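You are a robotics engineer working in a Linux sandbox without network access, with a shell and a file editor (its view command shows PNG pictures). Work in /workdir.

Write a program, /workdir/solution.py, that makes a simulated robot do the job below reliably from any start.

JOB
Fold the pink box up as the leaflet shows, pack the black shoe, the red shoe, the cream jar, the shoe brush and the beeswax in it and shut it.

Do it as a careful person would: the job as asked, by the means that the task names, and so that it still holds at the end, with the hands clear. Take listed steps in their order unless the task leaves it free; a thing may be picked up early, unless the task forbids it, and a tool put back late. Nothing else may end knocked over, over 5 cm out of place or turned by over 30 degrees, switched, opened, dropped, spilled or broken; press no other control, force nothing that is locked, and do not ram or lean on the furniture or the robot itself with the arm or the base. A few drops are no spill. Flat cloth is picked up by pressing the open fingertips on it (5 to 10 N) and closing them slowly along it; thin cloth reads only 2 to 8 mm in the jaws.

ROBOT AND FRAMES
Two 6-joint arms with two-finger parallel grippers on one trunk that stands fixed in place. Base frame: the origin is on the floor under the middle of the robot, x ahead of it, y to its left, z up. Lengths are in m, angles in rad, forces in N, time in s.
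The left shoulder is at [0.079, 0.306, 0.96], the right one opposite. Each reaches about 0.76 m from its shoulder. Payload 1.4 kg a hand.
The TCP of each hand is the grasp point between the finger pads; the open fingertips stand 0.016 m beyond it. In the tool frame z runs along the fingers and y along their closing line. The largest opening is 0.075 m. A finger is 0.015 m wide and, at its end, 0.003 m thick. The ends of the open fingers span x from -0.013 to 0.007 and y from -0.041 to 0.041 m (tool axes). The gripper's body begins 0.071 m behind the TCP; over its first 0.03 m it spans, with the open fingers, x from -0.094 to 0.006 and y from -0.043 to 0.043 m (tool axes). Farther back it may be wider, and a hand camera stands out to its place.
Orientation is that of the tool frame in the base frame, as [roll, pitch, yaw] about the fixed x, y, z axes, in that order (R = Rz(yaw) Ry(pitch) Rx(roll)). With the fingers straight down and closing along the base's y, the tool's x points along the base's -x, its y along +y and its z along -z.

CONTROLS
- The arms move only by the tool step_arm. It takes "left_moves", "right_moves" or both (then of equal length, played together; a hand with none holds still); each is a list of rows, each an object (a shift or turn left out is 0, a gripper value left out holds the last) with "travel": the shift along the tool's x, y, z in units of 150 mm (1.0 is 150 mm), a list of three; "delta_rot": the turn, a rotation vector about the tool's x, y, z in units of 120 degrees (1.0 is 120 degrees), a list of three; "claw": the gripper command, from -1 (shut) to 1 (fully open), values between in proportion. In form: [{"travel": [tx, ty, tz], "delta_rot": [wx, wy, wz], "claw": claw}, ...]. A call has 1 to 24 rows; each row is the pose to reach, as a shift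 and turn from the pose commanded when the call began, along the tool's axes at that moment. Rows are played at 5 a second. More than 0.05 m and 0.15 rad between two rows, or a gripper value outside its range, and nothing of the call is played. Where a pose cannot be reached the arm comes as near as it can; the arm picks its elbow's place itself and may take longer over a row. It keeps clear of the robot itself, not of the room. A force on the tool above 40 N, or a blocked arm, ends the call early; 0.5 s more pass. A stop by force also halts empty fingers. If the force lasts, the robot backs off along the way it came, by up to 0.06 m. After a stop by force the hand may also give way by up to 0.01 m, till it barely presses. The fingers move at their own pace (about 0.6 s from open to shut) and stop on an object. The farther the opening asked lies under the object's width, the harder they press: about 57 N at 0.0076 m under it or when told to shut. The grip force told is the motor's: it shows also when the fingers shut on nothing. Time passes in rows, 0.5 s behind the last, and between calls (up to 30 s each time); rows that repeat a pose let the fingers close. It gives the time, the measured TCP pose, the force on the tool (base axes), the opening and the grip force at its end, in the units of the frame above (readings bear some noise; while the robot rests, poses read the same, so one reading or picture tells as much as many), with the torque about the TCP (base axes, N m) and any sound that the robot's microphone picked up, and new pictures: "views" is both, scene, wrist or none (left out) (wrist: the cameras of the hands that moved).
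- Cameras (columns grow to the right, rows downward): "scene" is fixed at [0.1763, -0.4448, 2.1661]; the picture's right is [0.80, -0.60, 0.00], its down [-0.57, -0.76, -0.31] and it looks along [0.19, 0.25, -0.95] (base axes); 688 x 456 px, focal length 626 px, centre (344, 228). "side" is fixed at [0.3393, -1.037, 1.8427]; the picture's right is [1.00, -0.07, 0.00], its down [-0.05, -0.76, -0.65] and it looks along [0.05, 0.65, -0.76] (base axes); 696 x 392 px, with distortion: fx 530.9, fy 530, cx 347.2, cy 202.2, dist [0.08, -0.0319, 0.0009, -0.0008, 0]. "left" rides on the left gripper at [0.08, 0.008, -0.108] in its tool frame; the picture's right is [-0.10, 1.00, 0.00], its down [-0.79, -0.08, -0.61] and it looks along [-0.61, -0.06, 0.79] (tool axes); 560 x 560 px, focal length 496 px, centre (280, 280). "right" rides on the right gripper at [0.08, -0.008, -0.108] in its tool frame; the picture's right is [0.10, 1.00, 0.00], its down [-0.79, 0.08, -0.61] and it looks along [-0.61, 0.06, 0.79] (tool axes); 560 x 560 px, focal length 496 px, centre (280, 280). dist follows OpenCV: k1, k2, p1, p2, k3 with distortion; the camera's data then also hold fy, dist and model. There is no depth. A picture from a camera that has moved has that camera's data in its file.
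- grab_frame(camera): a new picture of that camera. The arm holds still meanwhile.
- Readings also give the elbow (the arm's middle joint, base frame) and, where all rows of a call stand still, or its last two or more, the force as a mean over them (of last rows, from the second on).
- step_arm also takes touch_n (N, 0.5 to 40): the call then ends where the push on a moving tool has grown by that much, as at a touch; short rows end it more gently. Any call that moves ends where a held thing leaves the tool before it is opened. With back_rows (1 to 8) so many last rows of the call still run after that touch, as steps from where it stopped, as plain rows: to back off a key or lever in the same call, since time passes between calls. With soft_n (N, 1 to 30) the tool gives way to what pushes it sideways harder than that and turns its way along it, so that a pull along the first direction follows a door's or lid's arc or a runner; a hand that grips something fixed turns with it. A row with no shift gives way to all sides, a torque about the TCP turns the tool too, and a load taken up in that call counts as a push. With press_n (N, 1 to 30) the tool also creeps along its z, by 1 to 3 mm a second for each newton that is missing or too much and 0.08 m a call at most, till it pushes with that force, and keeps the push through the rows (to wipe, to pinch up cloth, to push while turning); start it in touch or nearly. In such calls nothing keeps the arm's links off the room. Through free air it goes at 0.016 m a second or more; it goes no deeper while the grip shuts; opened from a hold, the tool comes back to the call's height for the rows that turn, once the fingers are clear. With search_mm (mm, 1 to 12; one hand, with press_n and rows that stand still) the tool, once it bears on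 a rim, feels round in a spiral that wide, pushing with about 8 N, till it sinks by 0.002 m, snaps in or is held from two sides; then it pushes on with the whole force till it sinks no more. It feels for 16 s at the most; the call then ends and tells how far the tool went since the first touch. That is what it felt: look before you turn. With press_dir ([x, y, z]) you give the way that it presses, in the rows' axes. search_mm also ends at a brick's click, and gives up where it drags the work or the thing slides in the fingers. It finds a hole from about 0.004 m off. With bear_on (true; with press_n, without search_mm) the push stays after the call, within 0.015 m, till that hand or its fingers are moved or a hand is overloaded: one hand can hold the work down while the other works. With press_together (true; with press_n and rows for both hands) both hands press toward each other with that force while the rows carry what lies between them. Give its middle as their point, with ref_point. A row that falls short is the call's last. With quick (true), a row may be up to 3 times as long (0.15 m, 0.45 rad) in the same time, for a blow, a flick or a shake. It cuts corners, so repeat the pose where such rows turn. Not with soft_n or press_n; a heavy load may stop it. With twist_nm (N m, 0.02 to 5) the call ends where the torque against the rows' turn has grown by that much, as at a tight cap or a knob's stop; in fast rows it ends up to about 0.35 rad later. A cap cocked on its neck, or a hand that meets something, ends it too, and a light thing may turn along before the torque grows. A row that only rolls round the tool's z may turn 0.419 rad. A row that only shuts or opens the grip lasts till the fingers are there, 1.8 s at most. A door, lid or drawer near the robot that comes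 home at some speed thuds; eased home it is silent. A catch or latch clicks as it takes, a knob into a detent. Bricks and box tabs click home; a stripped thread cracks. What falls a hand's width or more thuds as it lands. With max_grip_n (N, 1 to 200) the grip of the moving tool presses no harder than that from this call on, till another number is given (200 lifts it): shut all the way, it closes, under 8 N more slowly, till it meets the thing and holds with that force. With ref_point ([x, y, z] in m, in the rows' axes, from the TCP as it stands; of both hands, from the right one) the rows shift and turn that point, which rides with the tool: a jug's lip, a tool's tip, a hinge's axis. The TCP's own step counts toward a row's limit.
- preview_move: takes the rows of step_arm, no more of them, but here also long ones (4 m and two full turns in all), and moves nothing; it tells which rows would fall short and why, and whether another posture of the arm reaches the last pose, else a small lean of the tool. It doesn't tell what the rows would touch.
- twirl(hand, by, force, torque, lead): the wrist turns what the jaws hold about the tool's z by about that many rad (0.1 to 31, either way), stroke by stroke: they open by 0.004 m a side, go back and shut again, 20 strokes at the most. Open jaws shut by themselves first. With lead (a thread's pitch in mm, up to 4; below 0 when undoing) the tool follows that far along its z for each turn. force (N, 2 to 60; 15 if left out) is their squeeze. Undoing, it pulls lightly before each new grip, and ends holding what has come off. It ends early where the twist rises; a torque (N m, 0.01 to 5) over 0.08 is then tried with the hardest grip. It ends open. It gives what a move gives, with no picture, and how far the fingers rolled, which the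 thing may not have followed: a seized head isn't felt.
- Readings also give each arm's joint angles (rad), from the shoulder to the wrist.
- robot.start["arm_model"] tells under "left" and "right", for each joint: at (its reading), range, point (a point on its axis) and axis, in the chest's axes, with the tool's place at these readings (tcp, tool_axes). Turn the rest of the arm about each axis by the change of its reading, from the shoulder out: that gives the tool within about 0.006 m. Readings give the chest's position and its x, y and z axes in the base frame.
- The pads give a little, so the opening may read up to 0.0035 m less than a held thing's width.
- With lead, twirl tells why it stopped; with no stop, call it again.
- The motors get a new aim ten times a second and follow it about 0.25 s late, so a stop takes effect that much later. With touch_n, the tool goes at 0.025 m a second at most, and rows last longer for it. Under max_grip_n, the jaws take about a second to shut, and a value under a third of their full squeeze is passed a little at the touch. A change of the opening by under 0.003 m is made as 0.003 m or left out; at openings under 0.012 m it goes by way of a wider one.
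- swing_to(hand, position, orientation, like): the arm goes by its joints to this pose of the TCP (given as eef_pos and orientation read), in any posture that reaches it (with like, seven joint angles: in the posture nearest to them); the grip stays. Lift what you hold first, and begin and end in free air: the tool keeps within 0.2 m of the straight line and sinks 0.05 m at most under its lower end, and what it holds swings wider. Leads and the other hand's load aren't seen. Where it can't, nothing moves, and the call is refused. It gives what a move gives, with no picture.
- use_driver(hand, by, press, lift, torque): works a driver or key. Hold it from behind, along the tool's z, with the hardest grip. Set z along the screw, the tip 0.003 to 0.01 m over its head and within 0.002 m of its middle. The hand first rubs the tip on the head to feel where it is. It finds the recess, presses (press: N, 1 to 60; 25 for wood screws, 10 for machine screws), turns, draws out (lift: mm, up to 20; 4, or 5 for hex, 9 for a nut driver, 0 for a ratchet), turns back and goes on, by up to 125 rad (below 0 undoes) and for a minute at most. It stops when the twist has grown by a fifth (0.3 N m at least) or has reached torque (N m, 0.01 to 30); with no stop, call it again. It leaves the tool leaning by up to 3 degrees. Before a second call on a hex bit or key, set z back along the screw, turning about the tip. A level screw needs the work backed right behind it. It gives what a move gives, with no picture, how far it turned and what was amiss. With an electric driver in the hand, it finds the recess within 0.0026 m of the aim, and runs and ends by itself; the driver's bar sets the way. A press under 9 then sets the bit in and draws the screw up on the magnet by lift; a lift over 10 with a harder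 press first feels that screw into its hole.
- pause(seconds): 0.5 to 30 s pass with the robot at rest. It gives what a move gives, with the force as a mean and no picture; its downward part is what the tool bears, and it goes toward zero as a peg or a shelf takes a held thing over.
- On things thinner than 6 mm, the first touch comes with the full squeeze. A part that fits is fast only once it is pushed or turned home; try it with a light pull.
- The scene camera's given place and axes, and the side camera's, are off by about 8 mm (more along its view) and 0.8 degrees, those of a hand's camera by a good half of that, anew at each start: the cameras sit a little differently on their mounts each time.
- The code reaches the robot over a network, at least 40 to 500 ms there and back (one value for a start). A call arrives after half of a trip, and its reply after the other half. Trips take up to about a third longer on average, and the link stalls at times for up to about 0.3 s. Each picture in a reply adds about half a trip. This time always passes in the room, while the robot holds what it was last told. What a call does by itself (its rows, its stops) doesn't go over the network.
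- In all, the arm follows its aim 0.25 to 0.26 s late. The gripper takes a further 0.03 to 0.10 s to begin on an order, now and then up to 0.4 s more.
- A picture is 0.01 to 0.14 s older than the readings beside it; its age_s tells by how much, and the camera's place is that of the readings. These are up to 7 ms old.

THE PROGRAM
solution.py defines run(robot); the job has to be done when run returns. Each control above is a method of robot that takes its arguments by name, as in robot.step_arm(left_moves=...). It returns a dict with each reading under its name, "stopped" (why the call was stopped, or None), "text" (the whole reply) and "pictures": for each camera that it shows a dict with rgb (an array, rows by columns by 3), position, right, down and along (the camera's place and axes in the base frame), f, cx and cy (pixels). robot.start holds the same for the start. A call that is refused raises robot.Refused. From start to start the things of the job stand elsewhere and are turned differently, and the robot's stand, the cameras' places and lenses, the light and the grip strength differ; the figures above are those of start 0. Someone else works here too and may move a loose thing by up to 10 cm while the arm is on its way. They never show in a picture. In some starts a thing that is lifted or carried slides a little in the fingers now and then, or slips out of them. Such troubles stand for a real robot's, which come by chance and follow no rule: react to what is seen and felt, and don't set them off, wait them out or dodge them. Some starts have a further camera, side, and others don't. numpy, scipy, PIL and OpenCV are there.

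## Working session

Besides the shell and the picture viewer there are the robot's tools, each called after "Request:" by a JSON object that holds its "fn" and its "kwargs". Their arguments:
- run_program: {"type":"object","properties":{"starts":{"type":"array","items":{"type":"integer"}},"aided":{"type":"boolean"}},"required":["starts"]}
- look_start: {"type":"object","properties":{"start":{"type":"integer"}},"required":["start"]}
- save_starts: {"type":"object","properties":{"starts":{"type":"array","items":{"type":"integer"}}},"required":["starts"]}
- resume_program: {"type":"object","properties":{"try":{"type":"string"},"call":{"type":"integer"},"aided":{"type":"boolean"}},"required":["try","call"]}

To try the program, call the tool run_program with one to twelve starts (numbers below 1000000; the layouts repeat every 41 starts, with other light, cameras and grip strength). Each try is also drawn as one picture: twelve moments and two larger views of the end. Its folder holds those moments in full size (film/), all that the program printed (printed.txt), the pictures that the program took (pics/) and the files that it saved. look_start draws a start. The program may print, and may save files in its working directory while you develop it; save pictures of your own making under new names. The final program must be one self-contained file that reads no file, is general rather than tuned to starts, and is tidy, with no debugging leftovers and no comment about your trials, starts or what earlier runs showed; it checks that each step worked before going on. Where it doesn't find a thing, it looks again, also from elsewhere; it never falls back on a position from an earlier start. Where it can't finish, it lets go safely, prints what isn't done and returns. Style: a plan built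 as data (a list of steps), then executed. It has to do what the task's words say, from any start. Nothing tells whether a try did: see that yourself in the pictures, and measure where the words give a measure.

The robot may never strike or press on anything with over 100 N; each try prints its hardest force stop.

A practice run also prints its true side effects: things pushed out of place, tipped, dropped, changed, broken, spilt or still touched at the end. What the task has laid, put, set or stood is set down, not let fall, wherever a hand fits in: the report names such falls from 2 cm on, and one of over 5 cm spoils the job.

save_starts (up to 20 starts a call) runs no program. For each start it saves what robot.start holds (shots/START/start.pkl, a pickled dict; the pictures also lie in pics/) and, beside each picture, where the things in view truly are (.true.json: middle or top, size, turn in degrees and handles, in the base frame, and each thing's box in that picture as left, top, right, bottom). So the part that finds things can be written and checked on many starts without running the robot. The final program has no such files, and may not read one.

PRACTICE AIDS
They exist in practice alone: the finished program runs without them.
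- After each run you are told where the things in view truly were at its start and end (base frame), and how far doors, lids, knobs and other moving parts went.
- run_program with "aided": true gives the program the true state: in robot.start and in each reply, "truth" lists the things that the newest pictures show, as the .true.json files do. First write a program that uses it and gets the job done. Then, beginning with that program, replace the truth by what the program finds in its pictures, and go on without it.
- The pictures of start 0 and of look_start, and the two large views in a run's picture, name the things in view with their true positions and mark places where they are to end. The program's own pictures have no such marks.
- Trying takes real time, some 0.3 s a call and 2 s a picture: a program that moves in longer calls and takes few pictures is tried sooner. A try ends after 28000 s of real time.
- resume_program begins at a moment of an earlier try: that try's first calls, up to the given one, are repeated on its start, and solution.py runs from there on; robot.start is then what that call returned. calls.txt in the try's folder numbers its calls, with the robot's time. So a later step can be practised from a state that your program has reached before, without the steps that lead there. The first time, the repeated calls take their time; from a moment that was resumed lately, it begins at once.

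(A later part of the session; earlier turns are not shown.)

```bash
cd /workdir && cat src/f_plan.py; echo "#### 0";  W=170 ./sb.sh 104 0 " home " 26 1 | grep -v "check "
```

```text
# ---------------------------------------------------------------- arranging the two arms

FINGER_END = 6.3            # half the width of a fingertip
ENOUGH = 22.0               # more room than this is worth nothing
FRONT = family("front wall") + ["left front ear", "right front ear"]


class Way:
    """A way to use one hand on the box. It is laid out in the box's frame, and then given to an arm."""

    cost = 0.0

    def given(self, arm, box):
        way = copy.copy(self)
        way.arm, way.frame = arm, box @ self.frame
        return way

    def follow(self, before, after):
        """Go along with the box when it turns out to be a little elsewhere."""
        self.frame = after @ inverse(before) @ self.frame

    def miss(self):
        """How far the fingertip is from where it was sent, in the base frame."""
        return self.arm.goal.point(self.arm.tool()) - self.arm.goal.point()


class Finger(Way):
    """One finger, steered in the cross-section of a crease: x outward and z up from the hinge line."""

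    def __init__(self, frame, sense, pitch, along=0.0):
        self.frame, self.sense, self.along, self.pitch = frame, sense, along, pitch
        self.cost = abs(pitch) / 8

    def at(self, x, z, lean, gap, force=(0, 0), inner=False):
        """The outer finger's tip, or the inner one's, at a point; lean tips the hand outward."""
        spot = np.array([-FINGER_END * np.sign(self.pitch), self.sense * (gap if inner else -gap) / 2, TIP])
        turn = ry(lean) @ rz(90 * self.sense) @ DOWN @ ry(self.pitch)
        return Pose(self.frame @ shift(x, self.along, z) @ turn @ shift(*-spot), gap,
                    self.frame[:3, :3] @ (force[0], 0, force[1]), spot)

    def place(self):
        return self.arm.goal.point(inverse(self.frame) @ self.arm.tool())[::2]

    def push(self):
        return (self.arm.push() @ self.frame[:3, :3])[::2]


class Hold(Way):
    """Both open fingertips pressing the blank to the table."""

    def __init__(self, spot, roll, lean, force, gap=OPEN):
        self.frame, self.turn = shift(*spot, CARD), rz(roll) @ DOWN @ ry(lean)
        self.spot = np.array([-FINGER_END * np.sign(lean), 0, TIP])
        self.force, self.gap, self.cost = force, gap, abs(lean) / 15

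    def at(self, height, share=0.0):
        return Pose(self.frame @ shift(z=height) @ self.turn @ shift(*-self.spot), self.gap,
                    self.frame[:3, :3] @ self.force * share, self.spot)

    def outline(self):
        return [self.at(65), self.at(32), self.at(0), self.at(0, 1)]


def holds(spots, rolls, force):
    return [Hold(spot, roll + flip, lean, force)
            for spot in spots for roll in rolls for flip in (0, 180) for lean in (-30, -15, 0, 15, 30)]


class Pinch(Way):
    """The jaws hold an upright wall from above."""

    def __init__(self, wall, thickness, roll, lean):
        self.frame, self.wall, self.gap, self.cost = np.eye(4), wall, thickness + 18, abs(lean) / 10
        self.turn = rz(roll) @ DOWN @ ry(lean) @ shift(z=-TIP)

    def at(self, height, share=0.0):
        return Pose(self.frame @ self.wall @ self.turn @ shift(z=-height), self.gap * (1 - share))

    def outline(self):
        return [self.at(55), self.at(28), self.at(0), self.at(0, 1)]


def pinches(walls, thickness):
    return [Pinch(wall, thickness, roll, lean) for wall in walls for roll in (0, 180) for lean in (-30, -15, 0, 15, 30)]


def front_pinches(*places, height=31):
    return pinches([shift(x, -67.4, height) for x in places], 9.6)


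def nearby(points, poses, distance):
    places = poses.tool[..., :3, 3].reshape(-1, 3)
    return points[((points > places.min(0) - distance) & (points < places.max(0) + distance)).all(1)]


def sweep(arm, poses, obstacles, tall=NOTHING, spare=-3):
    """Pose by pose, the room that an arm has, and the balls that it fills: truly, as read and as commanded."""
    world, hand = arm.cell.world, arm.hand
    expected, command, room = arm.plan(poses)
    frames = links(hand, np.stack([expected + world.offsets(hand), expected, command], -2))
    filled = balls(frames, poses.gap[..., None])
    filled[..., 0, :, :] = apply(world.stand(hand), filled[..., 0, :, :])
    tips = apply(poses.tool, np.multiply.outer(poses.gap, [(0, 0.5, 0), (0, -0.5, 0)]) + (0, 0, TIP))
    rooms = [room, 100 - length(frames[6][..., 2, :3, 3] - frames[6][..., 1, :3, 3]),
             (distance_to(ROUND_BEAM, filled[..., ::2, :, :]) - np.maximum(RADII, 8)).min((-1, -2)),
             np.where((tips[..., 2] < TABLE + 3.5) | (poses.force[..., 2:] < -6), arm.cell.inside_table(tips), ENOUGH).min(-1),
             hand_clearance(poses.tool, poses.gap, nearby(obstacles, poses, 220)) + spare]
    tall = np.r_[tall, obstacles[obstacles[:, 2] > TABLE + 70]]
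    if len(tall):
        distances = cKDTree(tall).query(filled[..., 0, BEHIND_HAND, :], distance_upper_bound=110)[0]
        rooms.append((distances - RADII[BEHIND_HAND]).min(-1))
    return np.minimum(np.min(rooms, 0), ENOUGH), filled


def between(these, those):
    """The least room between the balls of two arms: truly, and as the robot reckons when it moves either."""
    these, those = these[..., (0, 2, 1, 2), :, :] - (350, 0, 900), those[..., (0, 1, 2, 2), :, :] - (350, 0, 900)
    these, those = these.astype(np.float32), those.astype(np.float32)
    squares = (these ** 2).sum(-1)[..., None] + (those ** 2).sum(-1)[..., None, :] - 2 * these @ those.swapaxes(-1, -2)
    return (np.sqrt(abs(squares)) - np.maximum(RADII[:, None] + RADII, 10)).min((-1, -2, -3))


class Ways:
    """Those of some ways for which the box itself leaves room. It is given as points, at once or for each pose."""

    def __init__(self, ways, points):
        poses = stack([stack(way.outline()) for way in ways])
        stages = points if isinstance(points, list) else [points] * poses.gap.shape[1]
        room = np.min([hand_clearance(poses.tool[:, i], poses.gap[:, i], stage) + 3 for i, stage in enumerate(stages)], 0)
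        room, self.body = np.minimum(room, hand_bottom(poses.tool, poses.gap).min(1)), np.r_[stages[0], stages[-2]]
        self.ways, self.poses = np.array(ways)[room > 0], poses[room > 0]
        self.room, self.tall = np.minimum(room[room > 0] * 2, ENOUGH), self.body[self.body[:, 2] > 70][::3]

    def open_to(self, arm, box, obstacles, spare=-3):
        """The ways that an arm can go when the box is at a place, as (way, room, balls) and the best first."""
        poses = self.poses.moved(box)
        index = np.flatnonzero(slack(solve(arm.hand, poses.tool)).min(1) > -3)
        if not len(index) or distance_to(BEAM, apply(box, self.body[::2])).min(initial=ENOUGH) < 6:
            return []
        room, filled = sweep(arm, poses[index], obstacles, apply(box, self.tall), spare)
        found = zip(self.ways[index], np.minimum(room.min(1), self.room[index]), filled)
        return sorted([option for option in found if option[1] > 0], key=lambda option: option[0].cost - option[1])


def pair_up(arm, box, work, help, least):
    """An arm's best working way, with the best way for the other one to help if that is wanted: (score, ways)."""
    cell, best, helpers = arm.cell, (least, []), None
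    other = cell.arms[OTHER[arm.hand]]
    for way, room, filled in work.open_to(arm, box, cell.fixtures):
        if room - way.cost <= best[0]:
            break
        if help is None:
            return room - way.cost, [way.given(arm, box)]
        helpers = help.open_to(other, box, cell.fixtures) if helpers is None else helpers
        hopes = np.array([min(room, its_room) - way.cost - helper.cost for helper, its_room, _ in helpers])
        for first in range(0, len(helpers), 12):
            group = [i for i in np.argsort(-hopes, kind="stable")[first:first + 12] if hopes[i] > best[0]]
            if not group:
                break
            theirs = np.array([helpers[i][2] for i in group])
            spare = np.minimum(between(filled, theirs[:, -1:]).min(1), between(filled[:1], theirs[:, :-1]).min(1))
            scores = np.minimum(hopes[group], spare - way.cost - [helpers[i][0].cost for i in group])
            if scores.max() > best[0]:
                best = scores.max(), [way.given(arm, box), helpers[group[scores.argmax()]][0].given(other, box)]
    return best


def arrange(cell, phases, box, least):
    """The best score above the least, and the ways, for one hand to work through phases given as (work, help)."""
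    best = least, []
    for arm in cell.arms.values():
        score, ways = ENOUGH, []
        for work, help in phases:
            its_score, its_ways = pair_up(arm, box, work, help, best[0])
            score, ways = min(score, its_score), ways + its_ways
            if not its_ways:
                break
        else:
            best = score, ways
    return best
#### 0
 768 ('A', 8, '20.4') miss [-4.7 -2.2 3.7] P [ 5.2 8.1 -21.5] g50 BW88 LID77 FLAP79
 768 B tip [-10.5 62.7] P [-5.3 -1. -4.6] g60 BW88 LID77 FLAP79
 769 ('A', 8, '18.4') miss [-5.2 -2. 2.7] P [ 5. 8.2 -23.6] g50 BW89 LID76 FLAP80
 769 B tip [-9.9 62.4] P [-5.3 -1. -4.5] g60 BW89 LID76 FLAP80
 770 ('A', 8, '16.7') miss [-5.5 -2.1 1.8] P [ 5.1 8.7 -25.9] g50 BW90 LID75 FLAP81
 770 B tip [-9.4 62.6] P [-5.5 -1. -4.7] g60 BW90 LID75 FLAP81
 771 ('A', 8, '17.3') miss [-5.5 -2. 2.2] P [ 5.9 9.8 -29.5] g50 BW91 LID74 FLAP81
 771 B tip [-9.1 62.6] P [-5.5 -1.1 -4.7] g60 BW91 LID74 FLAP81
 780 ('A', (23.58623494763642), '28.7') miss [-2.2 -1.4 0.3] P [ 1.9 2.9 -8.1] g50 BW86 LID70 FLAP69
 780 B tip [-0.2 67.3] P [-2.2 0.3 0. ] g60 BW86 LID70 FLAP69
 781 ('A', (21.912658638739423), '26.6') miss [-3.4 0.3 0.4] P [ 2.2 3.4 -8.8] g50 BW86 LID71 FLAP86
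 781 B tip [-7.4 59.6] P [-3.5 0.3 0.6] g60 BW86 LID71 FLAP86
 782 ('A', 20, '25.0') miss [-2.7 1.8 1.1] P [ 2.8 4.4 -9.8] g50 BW88 LID69 FLAP112
 782 B tip [-19.2 53.1] P [-3.9 0.6 1.6] g60 BW88 LID69 FLAP112
 783 ('A', 17, '21.5') miss [-2.1 2.4 1.1] P [ 2.5 4. -9.3] g50 BW90 LID71 FLAP114
 783 B tip [-18.9 47.1] P [-4. 0.4 1.5] g60 BW90 LID71 FLAP114
 784 ('A', 14, '19.0') miss [-2. 2.6 1.4] P [ 2.5 4. -9.4] g50 BW91 LID72 FLAP115
 784 B tip [-17.8 43. ] P [-3.6 0.7 1.8] g60 BW91 LID72 FLAP115
 785 ('A', 12, '18.6') miss [-2. 2.5 2.2] P [ 3. 4.5 -10.4] g50 BW91 LID73 FLAP114
 785 B tip [-17.1 41.7] P [-3.3 0.9 2.2] g60 BW91 LID73 FLAP114
 786 ('A', 8, '9.5') miss [-2. 1.8 -0.8] P [ 1. 2.3 -10.1] g50 BW89 LID83 FLAP101
 786 B tip [-10.7 37.7] P [-2.8 1. 2.8] g60 BW89 LID83 FLAP101
 787 ('A', 8, '10.2') miss [-2. 1.6 -0.4] P [ 1.4 3.2 -13.5] g50 BW89 LID84 FLAP101
 787 B tip [-10.6 37.8] P [-2.8 1. 2.8] g60 BW89 LID84 FLAP101
 788 ('A', 8, '7.7') miss [-2.7 0.6 -2. ] P [ 1.6 3.8 -15.9] g50 BW88 LID88 FLAP99
 788 B tip [-10.6 37.8] P [-2.8 1. 2.8] g60 BW88 LID88 FLAP99
 793 home miss [-1.3 1.7 -2.9] P [ -0.5 -0.6 -11.8] g50 BW87 LID96 WR88 FLAP84
 survey [396.9 -84.5 150.3] FL94 BL94 BW88 LID90 WL95 WR93 FLAP86 | 395 -87 z741 yaw150 t0 missing [] bla[5 3] cre[3 4] sho[3 5] bee[5 4] red[-1 2]
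```

```bash
cd /workdir && echo "#### 4"; W=170 ./sb.sh 104 4 " home " 30 2 | grep -v "check "; echo "#### 7"; W=170 ./sb.sh 104 7 "did not stay" 12 0 | grep -v "check "; grep -h CHECKPOINT runs/104_start{3,13,21,22,4}/log.txt | awk '{print $2,$5,$6}' | tr '\n' ';' | cut -c1-1500
```

```text
#### 4
 674 astride miss [1.6 0.4 1.7] P [ 0.4 -0.3 -1. ] g74 WL88 FLAP68
 675 gripped miss [ 0.9 2.3 -1.3] P [-0.1 -0.1 0.5] g40 WL88 FLAP68
 look black shoe 0.43 [ 1. 0. 179.2] 45
 681 down miss [ 2.6 0.1 -0.4] P [ 0.2 0.2 -0.1] g40 BW33
 look black shoe 0.63 [ 1. -1. 181.5] 61
 survey [ 331.1 18.7 -179.4] BL93 BW28 LID3 WL92 WR95 FLAP69 | 331 18 z741 yaw-180 t0 FLAP68 missing [] red[-1 4] cre[0 2] sho[-1 1] bee[ 0 -2] bla[0 2]
== STAGE 8 shut the lid
== DO lid score 15 at [ 331.1 18.7 -179.4] Sweep r{} Pinch l{} Sweep r{} Sweep r{} Shoehorn l{sense-1, along0, pitch0}
 697 hold miss [ 0. 0.8 -0.5] P [-0.1 0.3 0.3] g8 WR88 FLAP68
 704 hooked miss [-1.2 1.5 0.4] P [ 0.3 0.1 -5.6] g50 BW91 LID11 WL88 FLAP68
 708 36 miss [-1.9 -8. -4.3] P [-0. 1.1 -0.9] g50 BW91 LID56 WL88 WR88 FLAP68
 709 26 miss [-1.2 -8.3 -7.5] P [-0.3 1.2 -3.1] g50 BW91 LID69 WR88 FLAP68
 lid felt ((22.516032137887105), (42.761315629775915)) BL93 BW90 LID69 WL92 WR95 FLAP68 331 19 z741 yaw-180 t0
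 715 ('A', (21.887024103415328), '17.7') miss [-0.6 -0.3 -4.1] P [-0.3 0.1 -3.5] g50 BW90 LID74 FLAP68
 715 B tip [-10.3 73.2] P [-0.2 0.2 0.2] g60 BW90 LID74 FLAP68
 716 ('A', (21.006412855154842), '13.4') miss [-1.8 1. -5.8] P [-0.6 -0.1 -2.8] g50 BW91 LID78 FLAP68
 716 B tip [-22. 71.5] P [-0. -0. 0.4] g60 BW91 LID78 FLAP68
 717 ('A', 20, '11.9') miss [-2.1 1. -6.3] P [-0.8 0.6 -3.5] g50 BW91 LID80 FLAP64
 717 B tip [-34.8 73.2] P [-0.1 -0.1 -0.2] g60 BW91 LID80 FLAP64
 718 ('A', 17, '11.4') miss [-2.1 0.3 -5. ] P [-0.6 1.5 -4.7] g50 BW91 LID80 FLAP62
 718 B tip [-33.7 67.2] P [-0.3 0. -0.5] g60 BW91 LID80 FLAP62
 719 ('A', 14, '9.9') miss [-2.1 0.1 -4.2] P [-0.4 1.8 -5.4] g50 BW91 LID82 FLAP57
 719 B tip [-32.6 60.2] P [ 0.1 0. -0. ] g60 BW91 LID82 FLAP57
 720 ('A', 12, '9.4') miss [-1.9 0.5 -3.3] P [-0.5 2.1 -5.8] g50 BW91 LID82 FLAP55
 720 B tip [-31. 58.6] P [-0.4 -0. -0.4] g60 BW91 LID82 FLAP55
 721 ('A', 8, '8.8') miss [-1.5 -0.5 -1.6] P [ -0.2 2.9 -10.3] g50 BW91 LID84 FLAP47
 721 B tip [-25.6 55.4] P [0.5 0. 0.6] g60 BW91 LID84 FLAP47
 726 home miss [-0.8 0.9 3.2] P [ 0.2 -0.6 -14.3] g50 BW91 LID85 WR88 FLAP41
 survey [ 331.7 10.9 -178.8] BL93 BW95 LID90 WL92 WR95 FLAP86 | 331 35 z741 yaw-179 t0 missing [] red[ -1 -20] cre[ 0 -23] sho[ 0 -23] bee[ 1 -26] bla[ 1 -23]
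The box is folded, packed and shut.
#### 7
 733 ('A', 12, '19.6') miss [-4.1 -4.6 1.6] P [ 4.9 7.8 -14.2] g50 BW91 LID27 FLAP120
 733 B tip [-25.6 66.2] P [-4. -0.8 -3.5] g60 BW91 LID27 FLAP120
 734 ('A', 8, '20.0') miss [-4.1 -5.2 4.9] P [ 5.7 8.9 -20.4] g50 BW91 LID27 FLAP120
 734 B tip [-23.7 65.9] P [-3.2 -0.8 -4.1] g60 BW91 LID27 FLAP120
 735 ('A', 8, '19.0') miss [-3.7 -5.2 4.5] P [ 5.8 9.3 -22.9] g50 BR93 BW91 LID27 FLAP120
 735 B tip [-23.3 65.8] P [-3.2 -0.8 -4.1] g60 BR93 BW91 LID27 FLAP120
 736 ('A', 8, '15.5') miss [-4.9 -5.8 2. ] P [ 5.6 9.5 -24.5] g50 BR94 BW91 LID27 FLAP120
 736 B tip [-23. 66.] P [-3.3 -0.9 -4.2] g60 BR94 BW91 LID27 FLAP120
 737 ('A', 8, '8.6') miss [-7. -8.1 -3. ] P [ 4.7 8.9 -24.9] g49 BL96 BR96 BW91 LID27 FLAP120
 737 B tip [-22.6 66. ] P [-3.4 -0.7 -4.2] g60 BL96 BR96 BW91 LID27 FLAP120
 742 home miss [ -5.5 -1.4 -21.7] P [-0.4 -0.4 -3.8] g50 BW91 LID44 WL87 WR80 FLAP79
 survey [446.8 5.5 149.8] SL94 BW83 WL95 WR92 FLAP85 | 470 52 z741 yaw150 t0 missing [] bla[-21 -47] bee[-22 -49] cre[-23 -51] sho[-26 -50] red[-22 -43]
Setback: the lid did not stay folded
0038 t49 cpu9;0102 t169 cpu17;0119 t212 cpu20;0195 t338 cpu25;0209 t370 cpu25;0229 t415 cpu26;0280 t518 cpu32;0296 t556 cpu34;0319 t604 cpu35;0391 t749 cpu37;0420 t799 cpu38;0452 t864 cpu41;0486 t932 cpu44;0526 t1000 cpu46;0549 t1038 cpu48;0571 t1075 cpu49;0593 t1111 cpu51;0616 t1150 cpu53;0637 t1184 cpu53;0659 t1220 cpu54;0679 t1254 cpu55;0703 t1292 cpu56;0720 t1320 cpu62;0765 t1402 cpu63;0808 t1472 cpu65;0836 t1516 cpu66;0882 t1587 cpu69;0909 t1630 cpu69;0953 t1699 cpu72;0982 t1744 cpu73;0038 t41 cpu10;0075 t93 cpu11;0114 t146 cpu12;0177 t256 cpu17;0211 t313 cpu18;0228 t351 cpu20;0298 t472 cpu29;0315 t509 cpu31;0342 t552 cpu33;0360 t589 cpu35;0427 t710 cpu40;0452 t752 cpu42;0482 t812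 cpu46;0512 t869 cpu50;0550 t931 cpu53;0570 t962 cpu56;0592 t994 cpu57;0611 t1018 cpu59;0635 t1050 cpu60;0659 t1082 cpu62;0692 t1129 cpu65;0755 t1224 cpu67;0785 t1264 cpu68;0823 t1317 cpu70;0848 t1352 cpu70;0892 t1409 cpu72;0920 t1447 cpu74;0961 t1504 cpu77;0992 t1544 cpu78;0040 t43 cpu8;0100 t151 cpu13;0135 t202 cpu14;0180 t281 cpu17;0193 t315 cpu17;0210 t354 cpu19;0260 t441 cpu24;0278 t482 cpu25;0311 t541 cpu27;0414 t772 cpu30;0436 t811 cpu31;0475 t870 cpu33;0500 t900 cpu34;0528 t957 cpu37;0551 t1001 cpu38;0588 t1070 cpu40;0612 t1111 cpu42;0632 t1144 cpu44;0657 t1179 cpu45;0677 t1215 cpu47;0701 t1251 cpu49;0737 t1303 cpu50;0784 t1374 cpu52;0801 t1397 cpu52;0818 t1418 cpu53;0835 t1439 cpu55;0853 t1461 cpu57;0863 t1474 cpu59;0877 t1493 cpu61;0891 t1513 cpu63;0042 t50 cpu10;0118 t181 cpu18;0157 t
```

```bash
cd /workdir && cat src/k_run.py
```

```text
# ---------------------------------------------------------------- the plan

EASY, POOR, PATIENCE = 12.5, 4.0, 8         # scores of ways, and setbacks that one stage may have


class Fold:
    """A step that turns a crease, and maybe others along with it, to some angle at least. It may need another step first."""

    def __init__(self, name, ways, act, least, after=None, along=()):
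        self.name, self.ways, self.act, self.least, self.after, self.creases = name, ways, act, least, after, (name, *along)

    def done(self, cell):
        return min(map(cell.world.angle, self.creases)) >= self.least

    def ready(self, cell):
        return self.after is None or self.after.done(cell)

    def planner(self, cell):
        return functools.partial(arrange, cell, self.ways(cell.world.angles(), self.name))

    def perform(self, cell, ways):
        make_room(cell, Space(cell, [], [pose for way in ways for pose in way.outline()]))
        self.act(cell, self.name, *ways)
        survey(cell)
        expect(self.done(cell), f"the {self.name} did not stay folded")


class Pack:
    """A step that puts a thing into the box. One that lies out of easy reach is brought nearer first."""

    def __init__(self, name):
        self.name = name

    def done(self, cell):
        return self.name in cell.packed

    def ready(self, cell):
        return self.name in cell.things

    def planner(self, cell):
        if not self.ready(cell):
            return lambda box, least: (least, [])
        transfers = Transfers(cell, self.name, cell.obstacles(self.name))
        inside = np.r_[surface(cell.world.angles()), cell.contents()]
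        handy = transfers.easy or self.name in cell.put_aside
        nearer = functools.cache(lambda: ways_aside(cell, self.name, Space(cell, [])))

        def plan(box, least):
            score, ways = transfers.best(slots(cell, self.name, box)[0], np.r_[cell.fixtures, apply(box, inside)], least, 12)
            return (score, ways) if (score > EASY and not transfers.allowance) or handy or not nearer() else (EASY, nearer())

        return plan

    def perform(self, cell, ways):
        transfer(cell, self.name, *ways)
        survey(cell)


class Calibrate:
    """A step that gives an arm its bearings, and with it the camera over the table."""

    def __init__(self, hand):
        self.hand = hand

    def done(self, cell):
        return cell.arms[self.hand].calibrated

    def perform(self, cell):
        survey(cell, surroundings=True)
        calibrate(cell, self.hand)
        survey(cell, surroundings=True)


def setbacks_at(cell, box):
    return sum((apart(box, other) < (35, 20)).all() for other in cell.setbacks)


def choose_station(cell, planners):
    """The pose of the box at which the open steps are easiest, allowing for what it takes to get it there."""
    here, points = cell.world.box(), surface(cell.world.angles(), lowest=0)[::2]
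    things = [cKDTree(apply(pose, thing_points(name))) for name, pose in cell.things.items()]
    routes, best = Routes(cell), [-np.inf, None]

    def cost(box):
        way, overhang = apart(box, here), -cell.inside_table(apply(box, SLABS["base"])).min()
        in_the_way = sum(thing.query(apply(box, points), distance_upper_bound=30)[0].min() < 30 for thing in things)
        moving = 0.15 + way[0] / 1000 + way[1] / 300 + 0.1 * in_the_way
        lid_away = max(box[0, 1], 0)
        return moving * (box is not here) + max(overhang, 0) / 300 + 0.5 * lid_away + 0.15 * setbacks_at(cell, box) ** 2

    def consider(boxes):
        for its_cost, box in sorted(zip(map(cost, boxes), boxes), key=lambda option: option[0]):
            worth, feasible = len(planners) - its_cost, False
            for step, planner in planners.items():
                if worth <= best[0]:
                    break
                score, ways = planner(box, POOR)
                worth -= 1 - min((score - POOR) / 12, 1) ** 2
                feasible |= bool(ways) and step.ready(cell)
            else:
                if feasible and worth > best[0] and (box is here or routes.to(box) is not None):
                    best[:] = worth, box

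    def with_room(places):
        boxes = box_at(*places.T)
        return list(boxes[box_room(cell, boxes) > 15])

    consider([here] + with_room(grid(range(300, 501, 40), range(-120, 121, 60), range(-180, 180, 30))))
    for steps in ((20, 30, 15), (10, 15, 7.5)):
        if best[1] is not None and best[1] is not here:
            consider(with_room(place_of(best[1]) + grid(*[(-each, 0, each) for each in steps])))
    expect(best[1] is not None, "there is no place for the box at which the arms can go on")
    print("== station", place_of(best[1]), "%.2f" % best[0])  #D
    return best[1]


def in_turn(cell, steps):
    steps[0].perform(cell)


def easiest_first(cell, steps):
    """Do one of a stage's open steps, after moving the box if none is easy where it is."""
    def best_here():
        options = [(*planner(cell.world.box(), 0.0), step) for step, planner in planners.items() if step.ready(cell)]
        return max(options, key=lambda option: min(option[0], EASY + 4), default=(0, [], None))

    planners, cell.station = {step: step.planner(cell) for step in steps}, cell.world.box()
    score, ways, step = best_here()
    if score < EASY or setbacks_at(cell, cell.station) > 1:
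        cell.station = choose_station(cell, planners)
        bring_box(cell, cell.station)
        planners = {step: step.planner(cell) for step in steps}
        score, ways, step = best_here()
    expect(ways, "the arms cannot reach what is to be done")
    note(step, score, ways)  #D
    step.perform(cell, ways)


LIFTS = [Fold(f"{end} side", lift_side_ways, lift_side, 25) for end in ENDS]
PLAN = [
    ("calibrate the arms", in_turn, [Calibrate(hand) for hand in HANDS]),
    ("fold up the sides", easiest_first, LIFTS + [Fold(lift.name, bend_side_ways, bend_side, 72, after=lift) for lift in LIFTS]),
    ("fold the four ears in", easiest_first,
     [Fold(f"{end} {which} ear", ear_ways, turn_flap, 70) for which in ("front", "back") for end in ENDS]),
    ("fold the front wall up, over and into its slots", easiest_first, [Fold("front wall", roll_ways, roll_front, 75, along=["inner wall"])]),
    ("raise the back wall with the lid", easiest_first, [Fold("back wall", raise_lid_ways, raise_lid, 20)]),
    ("fold the lid's wings in", easiest_first, [Fold(f"{end} wing", wing_ways, turn_flap, 75) for end in ENDS]),
    ("fold the lid's flap in", easiest_first, [Fold("lid flap", flap_ways, turn_flap, 45)]),
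    ("pack the things", easiest_first, [Pack(name) for name in THINGS]),
    ("shut the lid", easiest_first, [Fold("lid", shut_ways, shut_lid, 80, along=["back wall"])]),
]


def finish(cell, advance, steps):
    """Work at a stage till all its steps are seen to be done, or patience runs out. Tells which."""
    cell.setbacks, troubles = [], (Stuck, cell.robot.Refused)
    for _ in range(len(steps) + PATIENCE):
        if all(step.done(cell) for step in steps):
            break
        try:
            advance(cell, [step for step in steps if not step.done(cell)])
        except troubles as trouble:
            print("Setback:", trouble)
            cell.setbacks.append(cell.station)
            withdraw(cell)
            with contextlib.suppress(*troubles):
                survey(cell)
    return all(step.done(cell) for step in steps)


def run(robot):
    cell = Cell(robot)
    cell = begin(robot)  #D
    for index, (title, advance, steps) in enumerate(PLAN):
        if skip(cell, index, title): continue  #D
        if not finish(cell, advance, steps):
            withdraw(cell)
            print("Not done:", "; ".join(stage[0] for stage in PLAN[index:]))
            return
    print("The box is folded, packed and shut.")
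```

```bash
cd /workdir && W=190 ./sb.sh 104 7 "lid felt" 14 6; python3 summ.py 104 0 | grep -A30 "start7\|start8" | cut -c1-150
```

```text
== STAGE 8 shut the lid
== station [390. -75. 150.] 0.32
== leg [413.7 54.5 126.3] [390. -75. 150.] 8 of 8 left
 check ['left'] True [1.9 0.4]
 656 hold miss [ 2.2 -1.1 7.6] P [-0.3 -1.3 -3.8] g2 BW33 WR87
Setback: the box cannot be made out
== DO lid score 14 at [390. -75. 150.] Sweep r{} Pinch l{} Sweep r{} Sweep r{} Shoehorn l{sense-1, along0, pitch-10}
 check ['left', 'right'] True [3.3 0. ]
 674 hold miss [ 0.1 -0.1 0.2] P [ 0.3 -0.1 -0.3] g9 WL87 FLAP68
 check ['right', 'left'] True [3.9 0.2]
 679 hooked miss [ 1.1 0.4 -2.3] P [ 0.1 0.6 -4.1] g50 BW91 LID13 WR87 FLAP68
 683 36 miss [ -9.5 -12.8 17.6] P [ 1.1 1.8 -8. ] g49 BW91 LID44 WL87 WR86 FLAP68
 684 26 miss [-1.4 -3. -0.4] P [ 1.2 2.1 -6.5] g50 BW91 LID44 WL87 WR84 FLAP68
 check ['left'] False [0. 0.]
 lid felt ((29.11994795308578), (50.97246472912471)) SL94 BW90 LID61 WL95 WR92 FLAP67 400 -52 z741 yaw149 t0
 695 ('A', (26.839960964814335), '29.0') miss [-0.4 -0.6 -0.1] P [ 1. 1.8 -6.3] g49 BW91 LID43 FLAP80
 695 B tip [-5.3 82.3] P [-2.1 -0. -0.5] g60 BW91 LID43 FLAP80
 696 ('A', (23.647979181234312), '29.0') miss [-1.8 -0.4 1.7] P [ 2.4 4.2 -9.5] g49 BW91 LID44 FLAP98
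 696 B tip [-12.2 73. ] P [-3.1 0.2 -0.4] g60 BW91 LID44 FLAP98
 697 ('A', 20, '29.4') miss [-2. -0.9 4.1] P [ 4.2 6.8 -13.4] g49 BW91 LID44 FLAP118
 697 B tip [-22.1 67. ] P [-3.9 0.1 -0.9] g60 BW91 LID44 FLAP118
##### 104_start7 legs 18 aside 5 Not done: shut the lid
right front ear score 22 at [ 388.2 -137.3  111.5] Grip l{pitch120, sense1, ahead0} Hold r{}
 -> 116 the black shoe is not between the jaws
shoe brush score 13 at [ 433.7 -119.2  149. ] Grasp r{}(0, -15, 0) c2 Grasp r{}(0, -15, 0) c5
 -> 334 the shoe brush did not come down to its place
red shoe score 9 at [413.9  54.6 126.4] Grasp l{}(0, 15, 0) c5 Grasp l{}(0, 15, 0) c5
 -> 398 the box cannot be made out
lid score 14 at [390. -75. 150.] Sweep r{} Pinch l{} Sweep r{} Sweep r{} Shoehorn l{sense-1, along0, pitch-10}
 -> 485 the lid did not stay folded
lid score 14 at [390. -75. 150.] Sweep r{} Pinch l{} Sweep r{} Sweep r{} Shoehorn l{sense-1, along0, pitch-10}
 -> 508 the box cannot be made out
lid score 14 at [ 390. -120.  150.] Sweep r{} Pinch l{} Sweep r{} Sweep r{} Shoehorn l{sense-1, along0, pitch-10}
 -> 523 the fingers did not hook over the lid's rim
lid score 15 at [311.9  31.2 180.2] Sweep r{} Pinch l{} Sweep r{} Sweep r{} Shoehorn l{sense-1, along0, pitch0}
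 -> 635 the lid's flap would not go in
lid score 15 at [311.9  31.2 180.2] Sweep r{} Pinch l{} Sweep r{} Sweep r{} Shoehorn l{sense-1, along0, pitch0}
 -> 646 the hand did not get hold of the box
lid score 15 at [311.9  31.2 180.2] Sweep r{} Pinch l{} Sweep r{} Sweep r{} Shoehorn l{sense-1, along0, pitch0}
 -> 657 the hand did not get hold of the box
lid score 15 at [311.9  31.2 180.2] Sweep r{} Pinch l{} Sweep r{} Sweep r{} Shoehorn l{sense-1, along0, pitch0}
 -> 668 the hand did not get hold of the box
lid score 15 at [311.9  31.2 180.2] Sweep r{} Pinch l{} Sweep r{} Sweep r{} Shoehorn l{sense-1, along0, pitch0}
 -> 679 the hand did not get hold of the box
##### 104_start8 legs 14 aside 4 Not done: fold the four ears in; fold the front wall up, ove
right side score 18 at [ 331.3 -140.   -72.4] SideStroke r{sense1, along0, pitch20} Hold l{}
 -> 82 an arm cannot follow its way
right side score 18 at [ 332.1 -140.   -72.4] SideStroke r{sense1, along0, pitch20} Hold l{}
 -> 99 the right side slipped off the finger
right front ear score 22 at [329.  -90.3 -38.5] Grip r{pitch120, sense-1, ahead0} Hold l{}
 -> 165 the right front ear is not between the jaws
right front ear score 22 at [329.2 -89.9 -38.5] Grip r{pitch120, sense-1, ahead0} Hold l{}
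 -> 178 the right front ear is not between the jaws
right front ear score 22 at [329.2 -89.9 -38.5] Grip r{pitch120, sense-1, ahead0} Hold l{}
 -> 209 the hand did not get hold of the box
right front ear score 22 at [329.2 -89.9 -38.5] Grip r{pitch120, sense-1, ahead0} Hold l{}
 -> 220 the hand did not get hold of the box
right front ear score 19 at [ 358.4  -30.9 -179.8] Grip l{pitch75, sense1, ahead50} Hold r{}
 -> 265 the right front ear is not between the jaws
right front ear score 19 at [ 358.2  -31.5 -179.8] Grip l{pitch75, sense1, ahead50} Hold r{}
 -> 277 the right front ear is not between the jaws
right front ear score 19 at [ 378.7  -59.8 -180.1] Grip l{pitch75, sense1, ahead50} Hold r{}
 -> 297 the right front ear is not between the jaws
right front ear score 19 at [378.5 -60.1 179.9] Grip l{pitch75, sense1, ahead50} Hold r{}
 -> 310 the right front ear is not between the jaws
right front ear score 19 at [378.5 -60.1 179.9] Grip l{pitch75, sense1, ahead50} Hold r{}
 -> 321 the hand did not get hold of the box
right front ear score 19 at [378.5 -60.1 179.9] Grip l{pitch75, sense1, ahead50} Hold r{}
 -> 332 the hand did not get hold of the box
right front ear score 19 at [378.5 -60.1 179.9] Grip l{pitch75, sense1, ahead50} Hold r{}
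 -> 343 the hand did not get hold of the box
```

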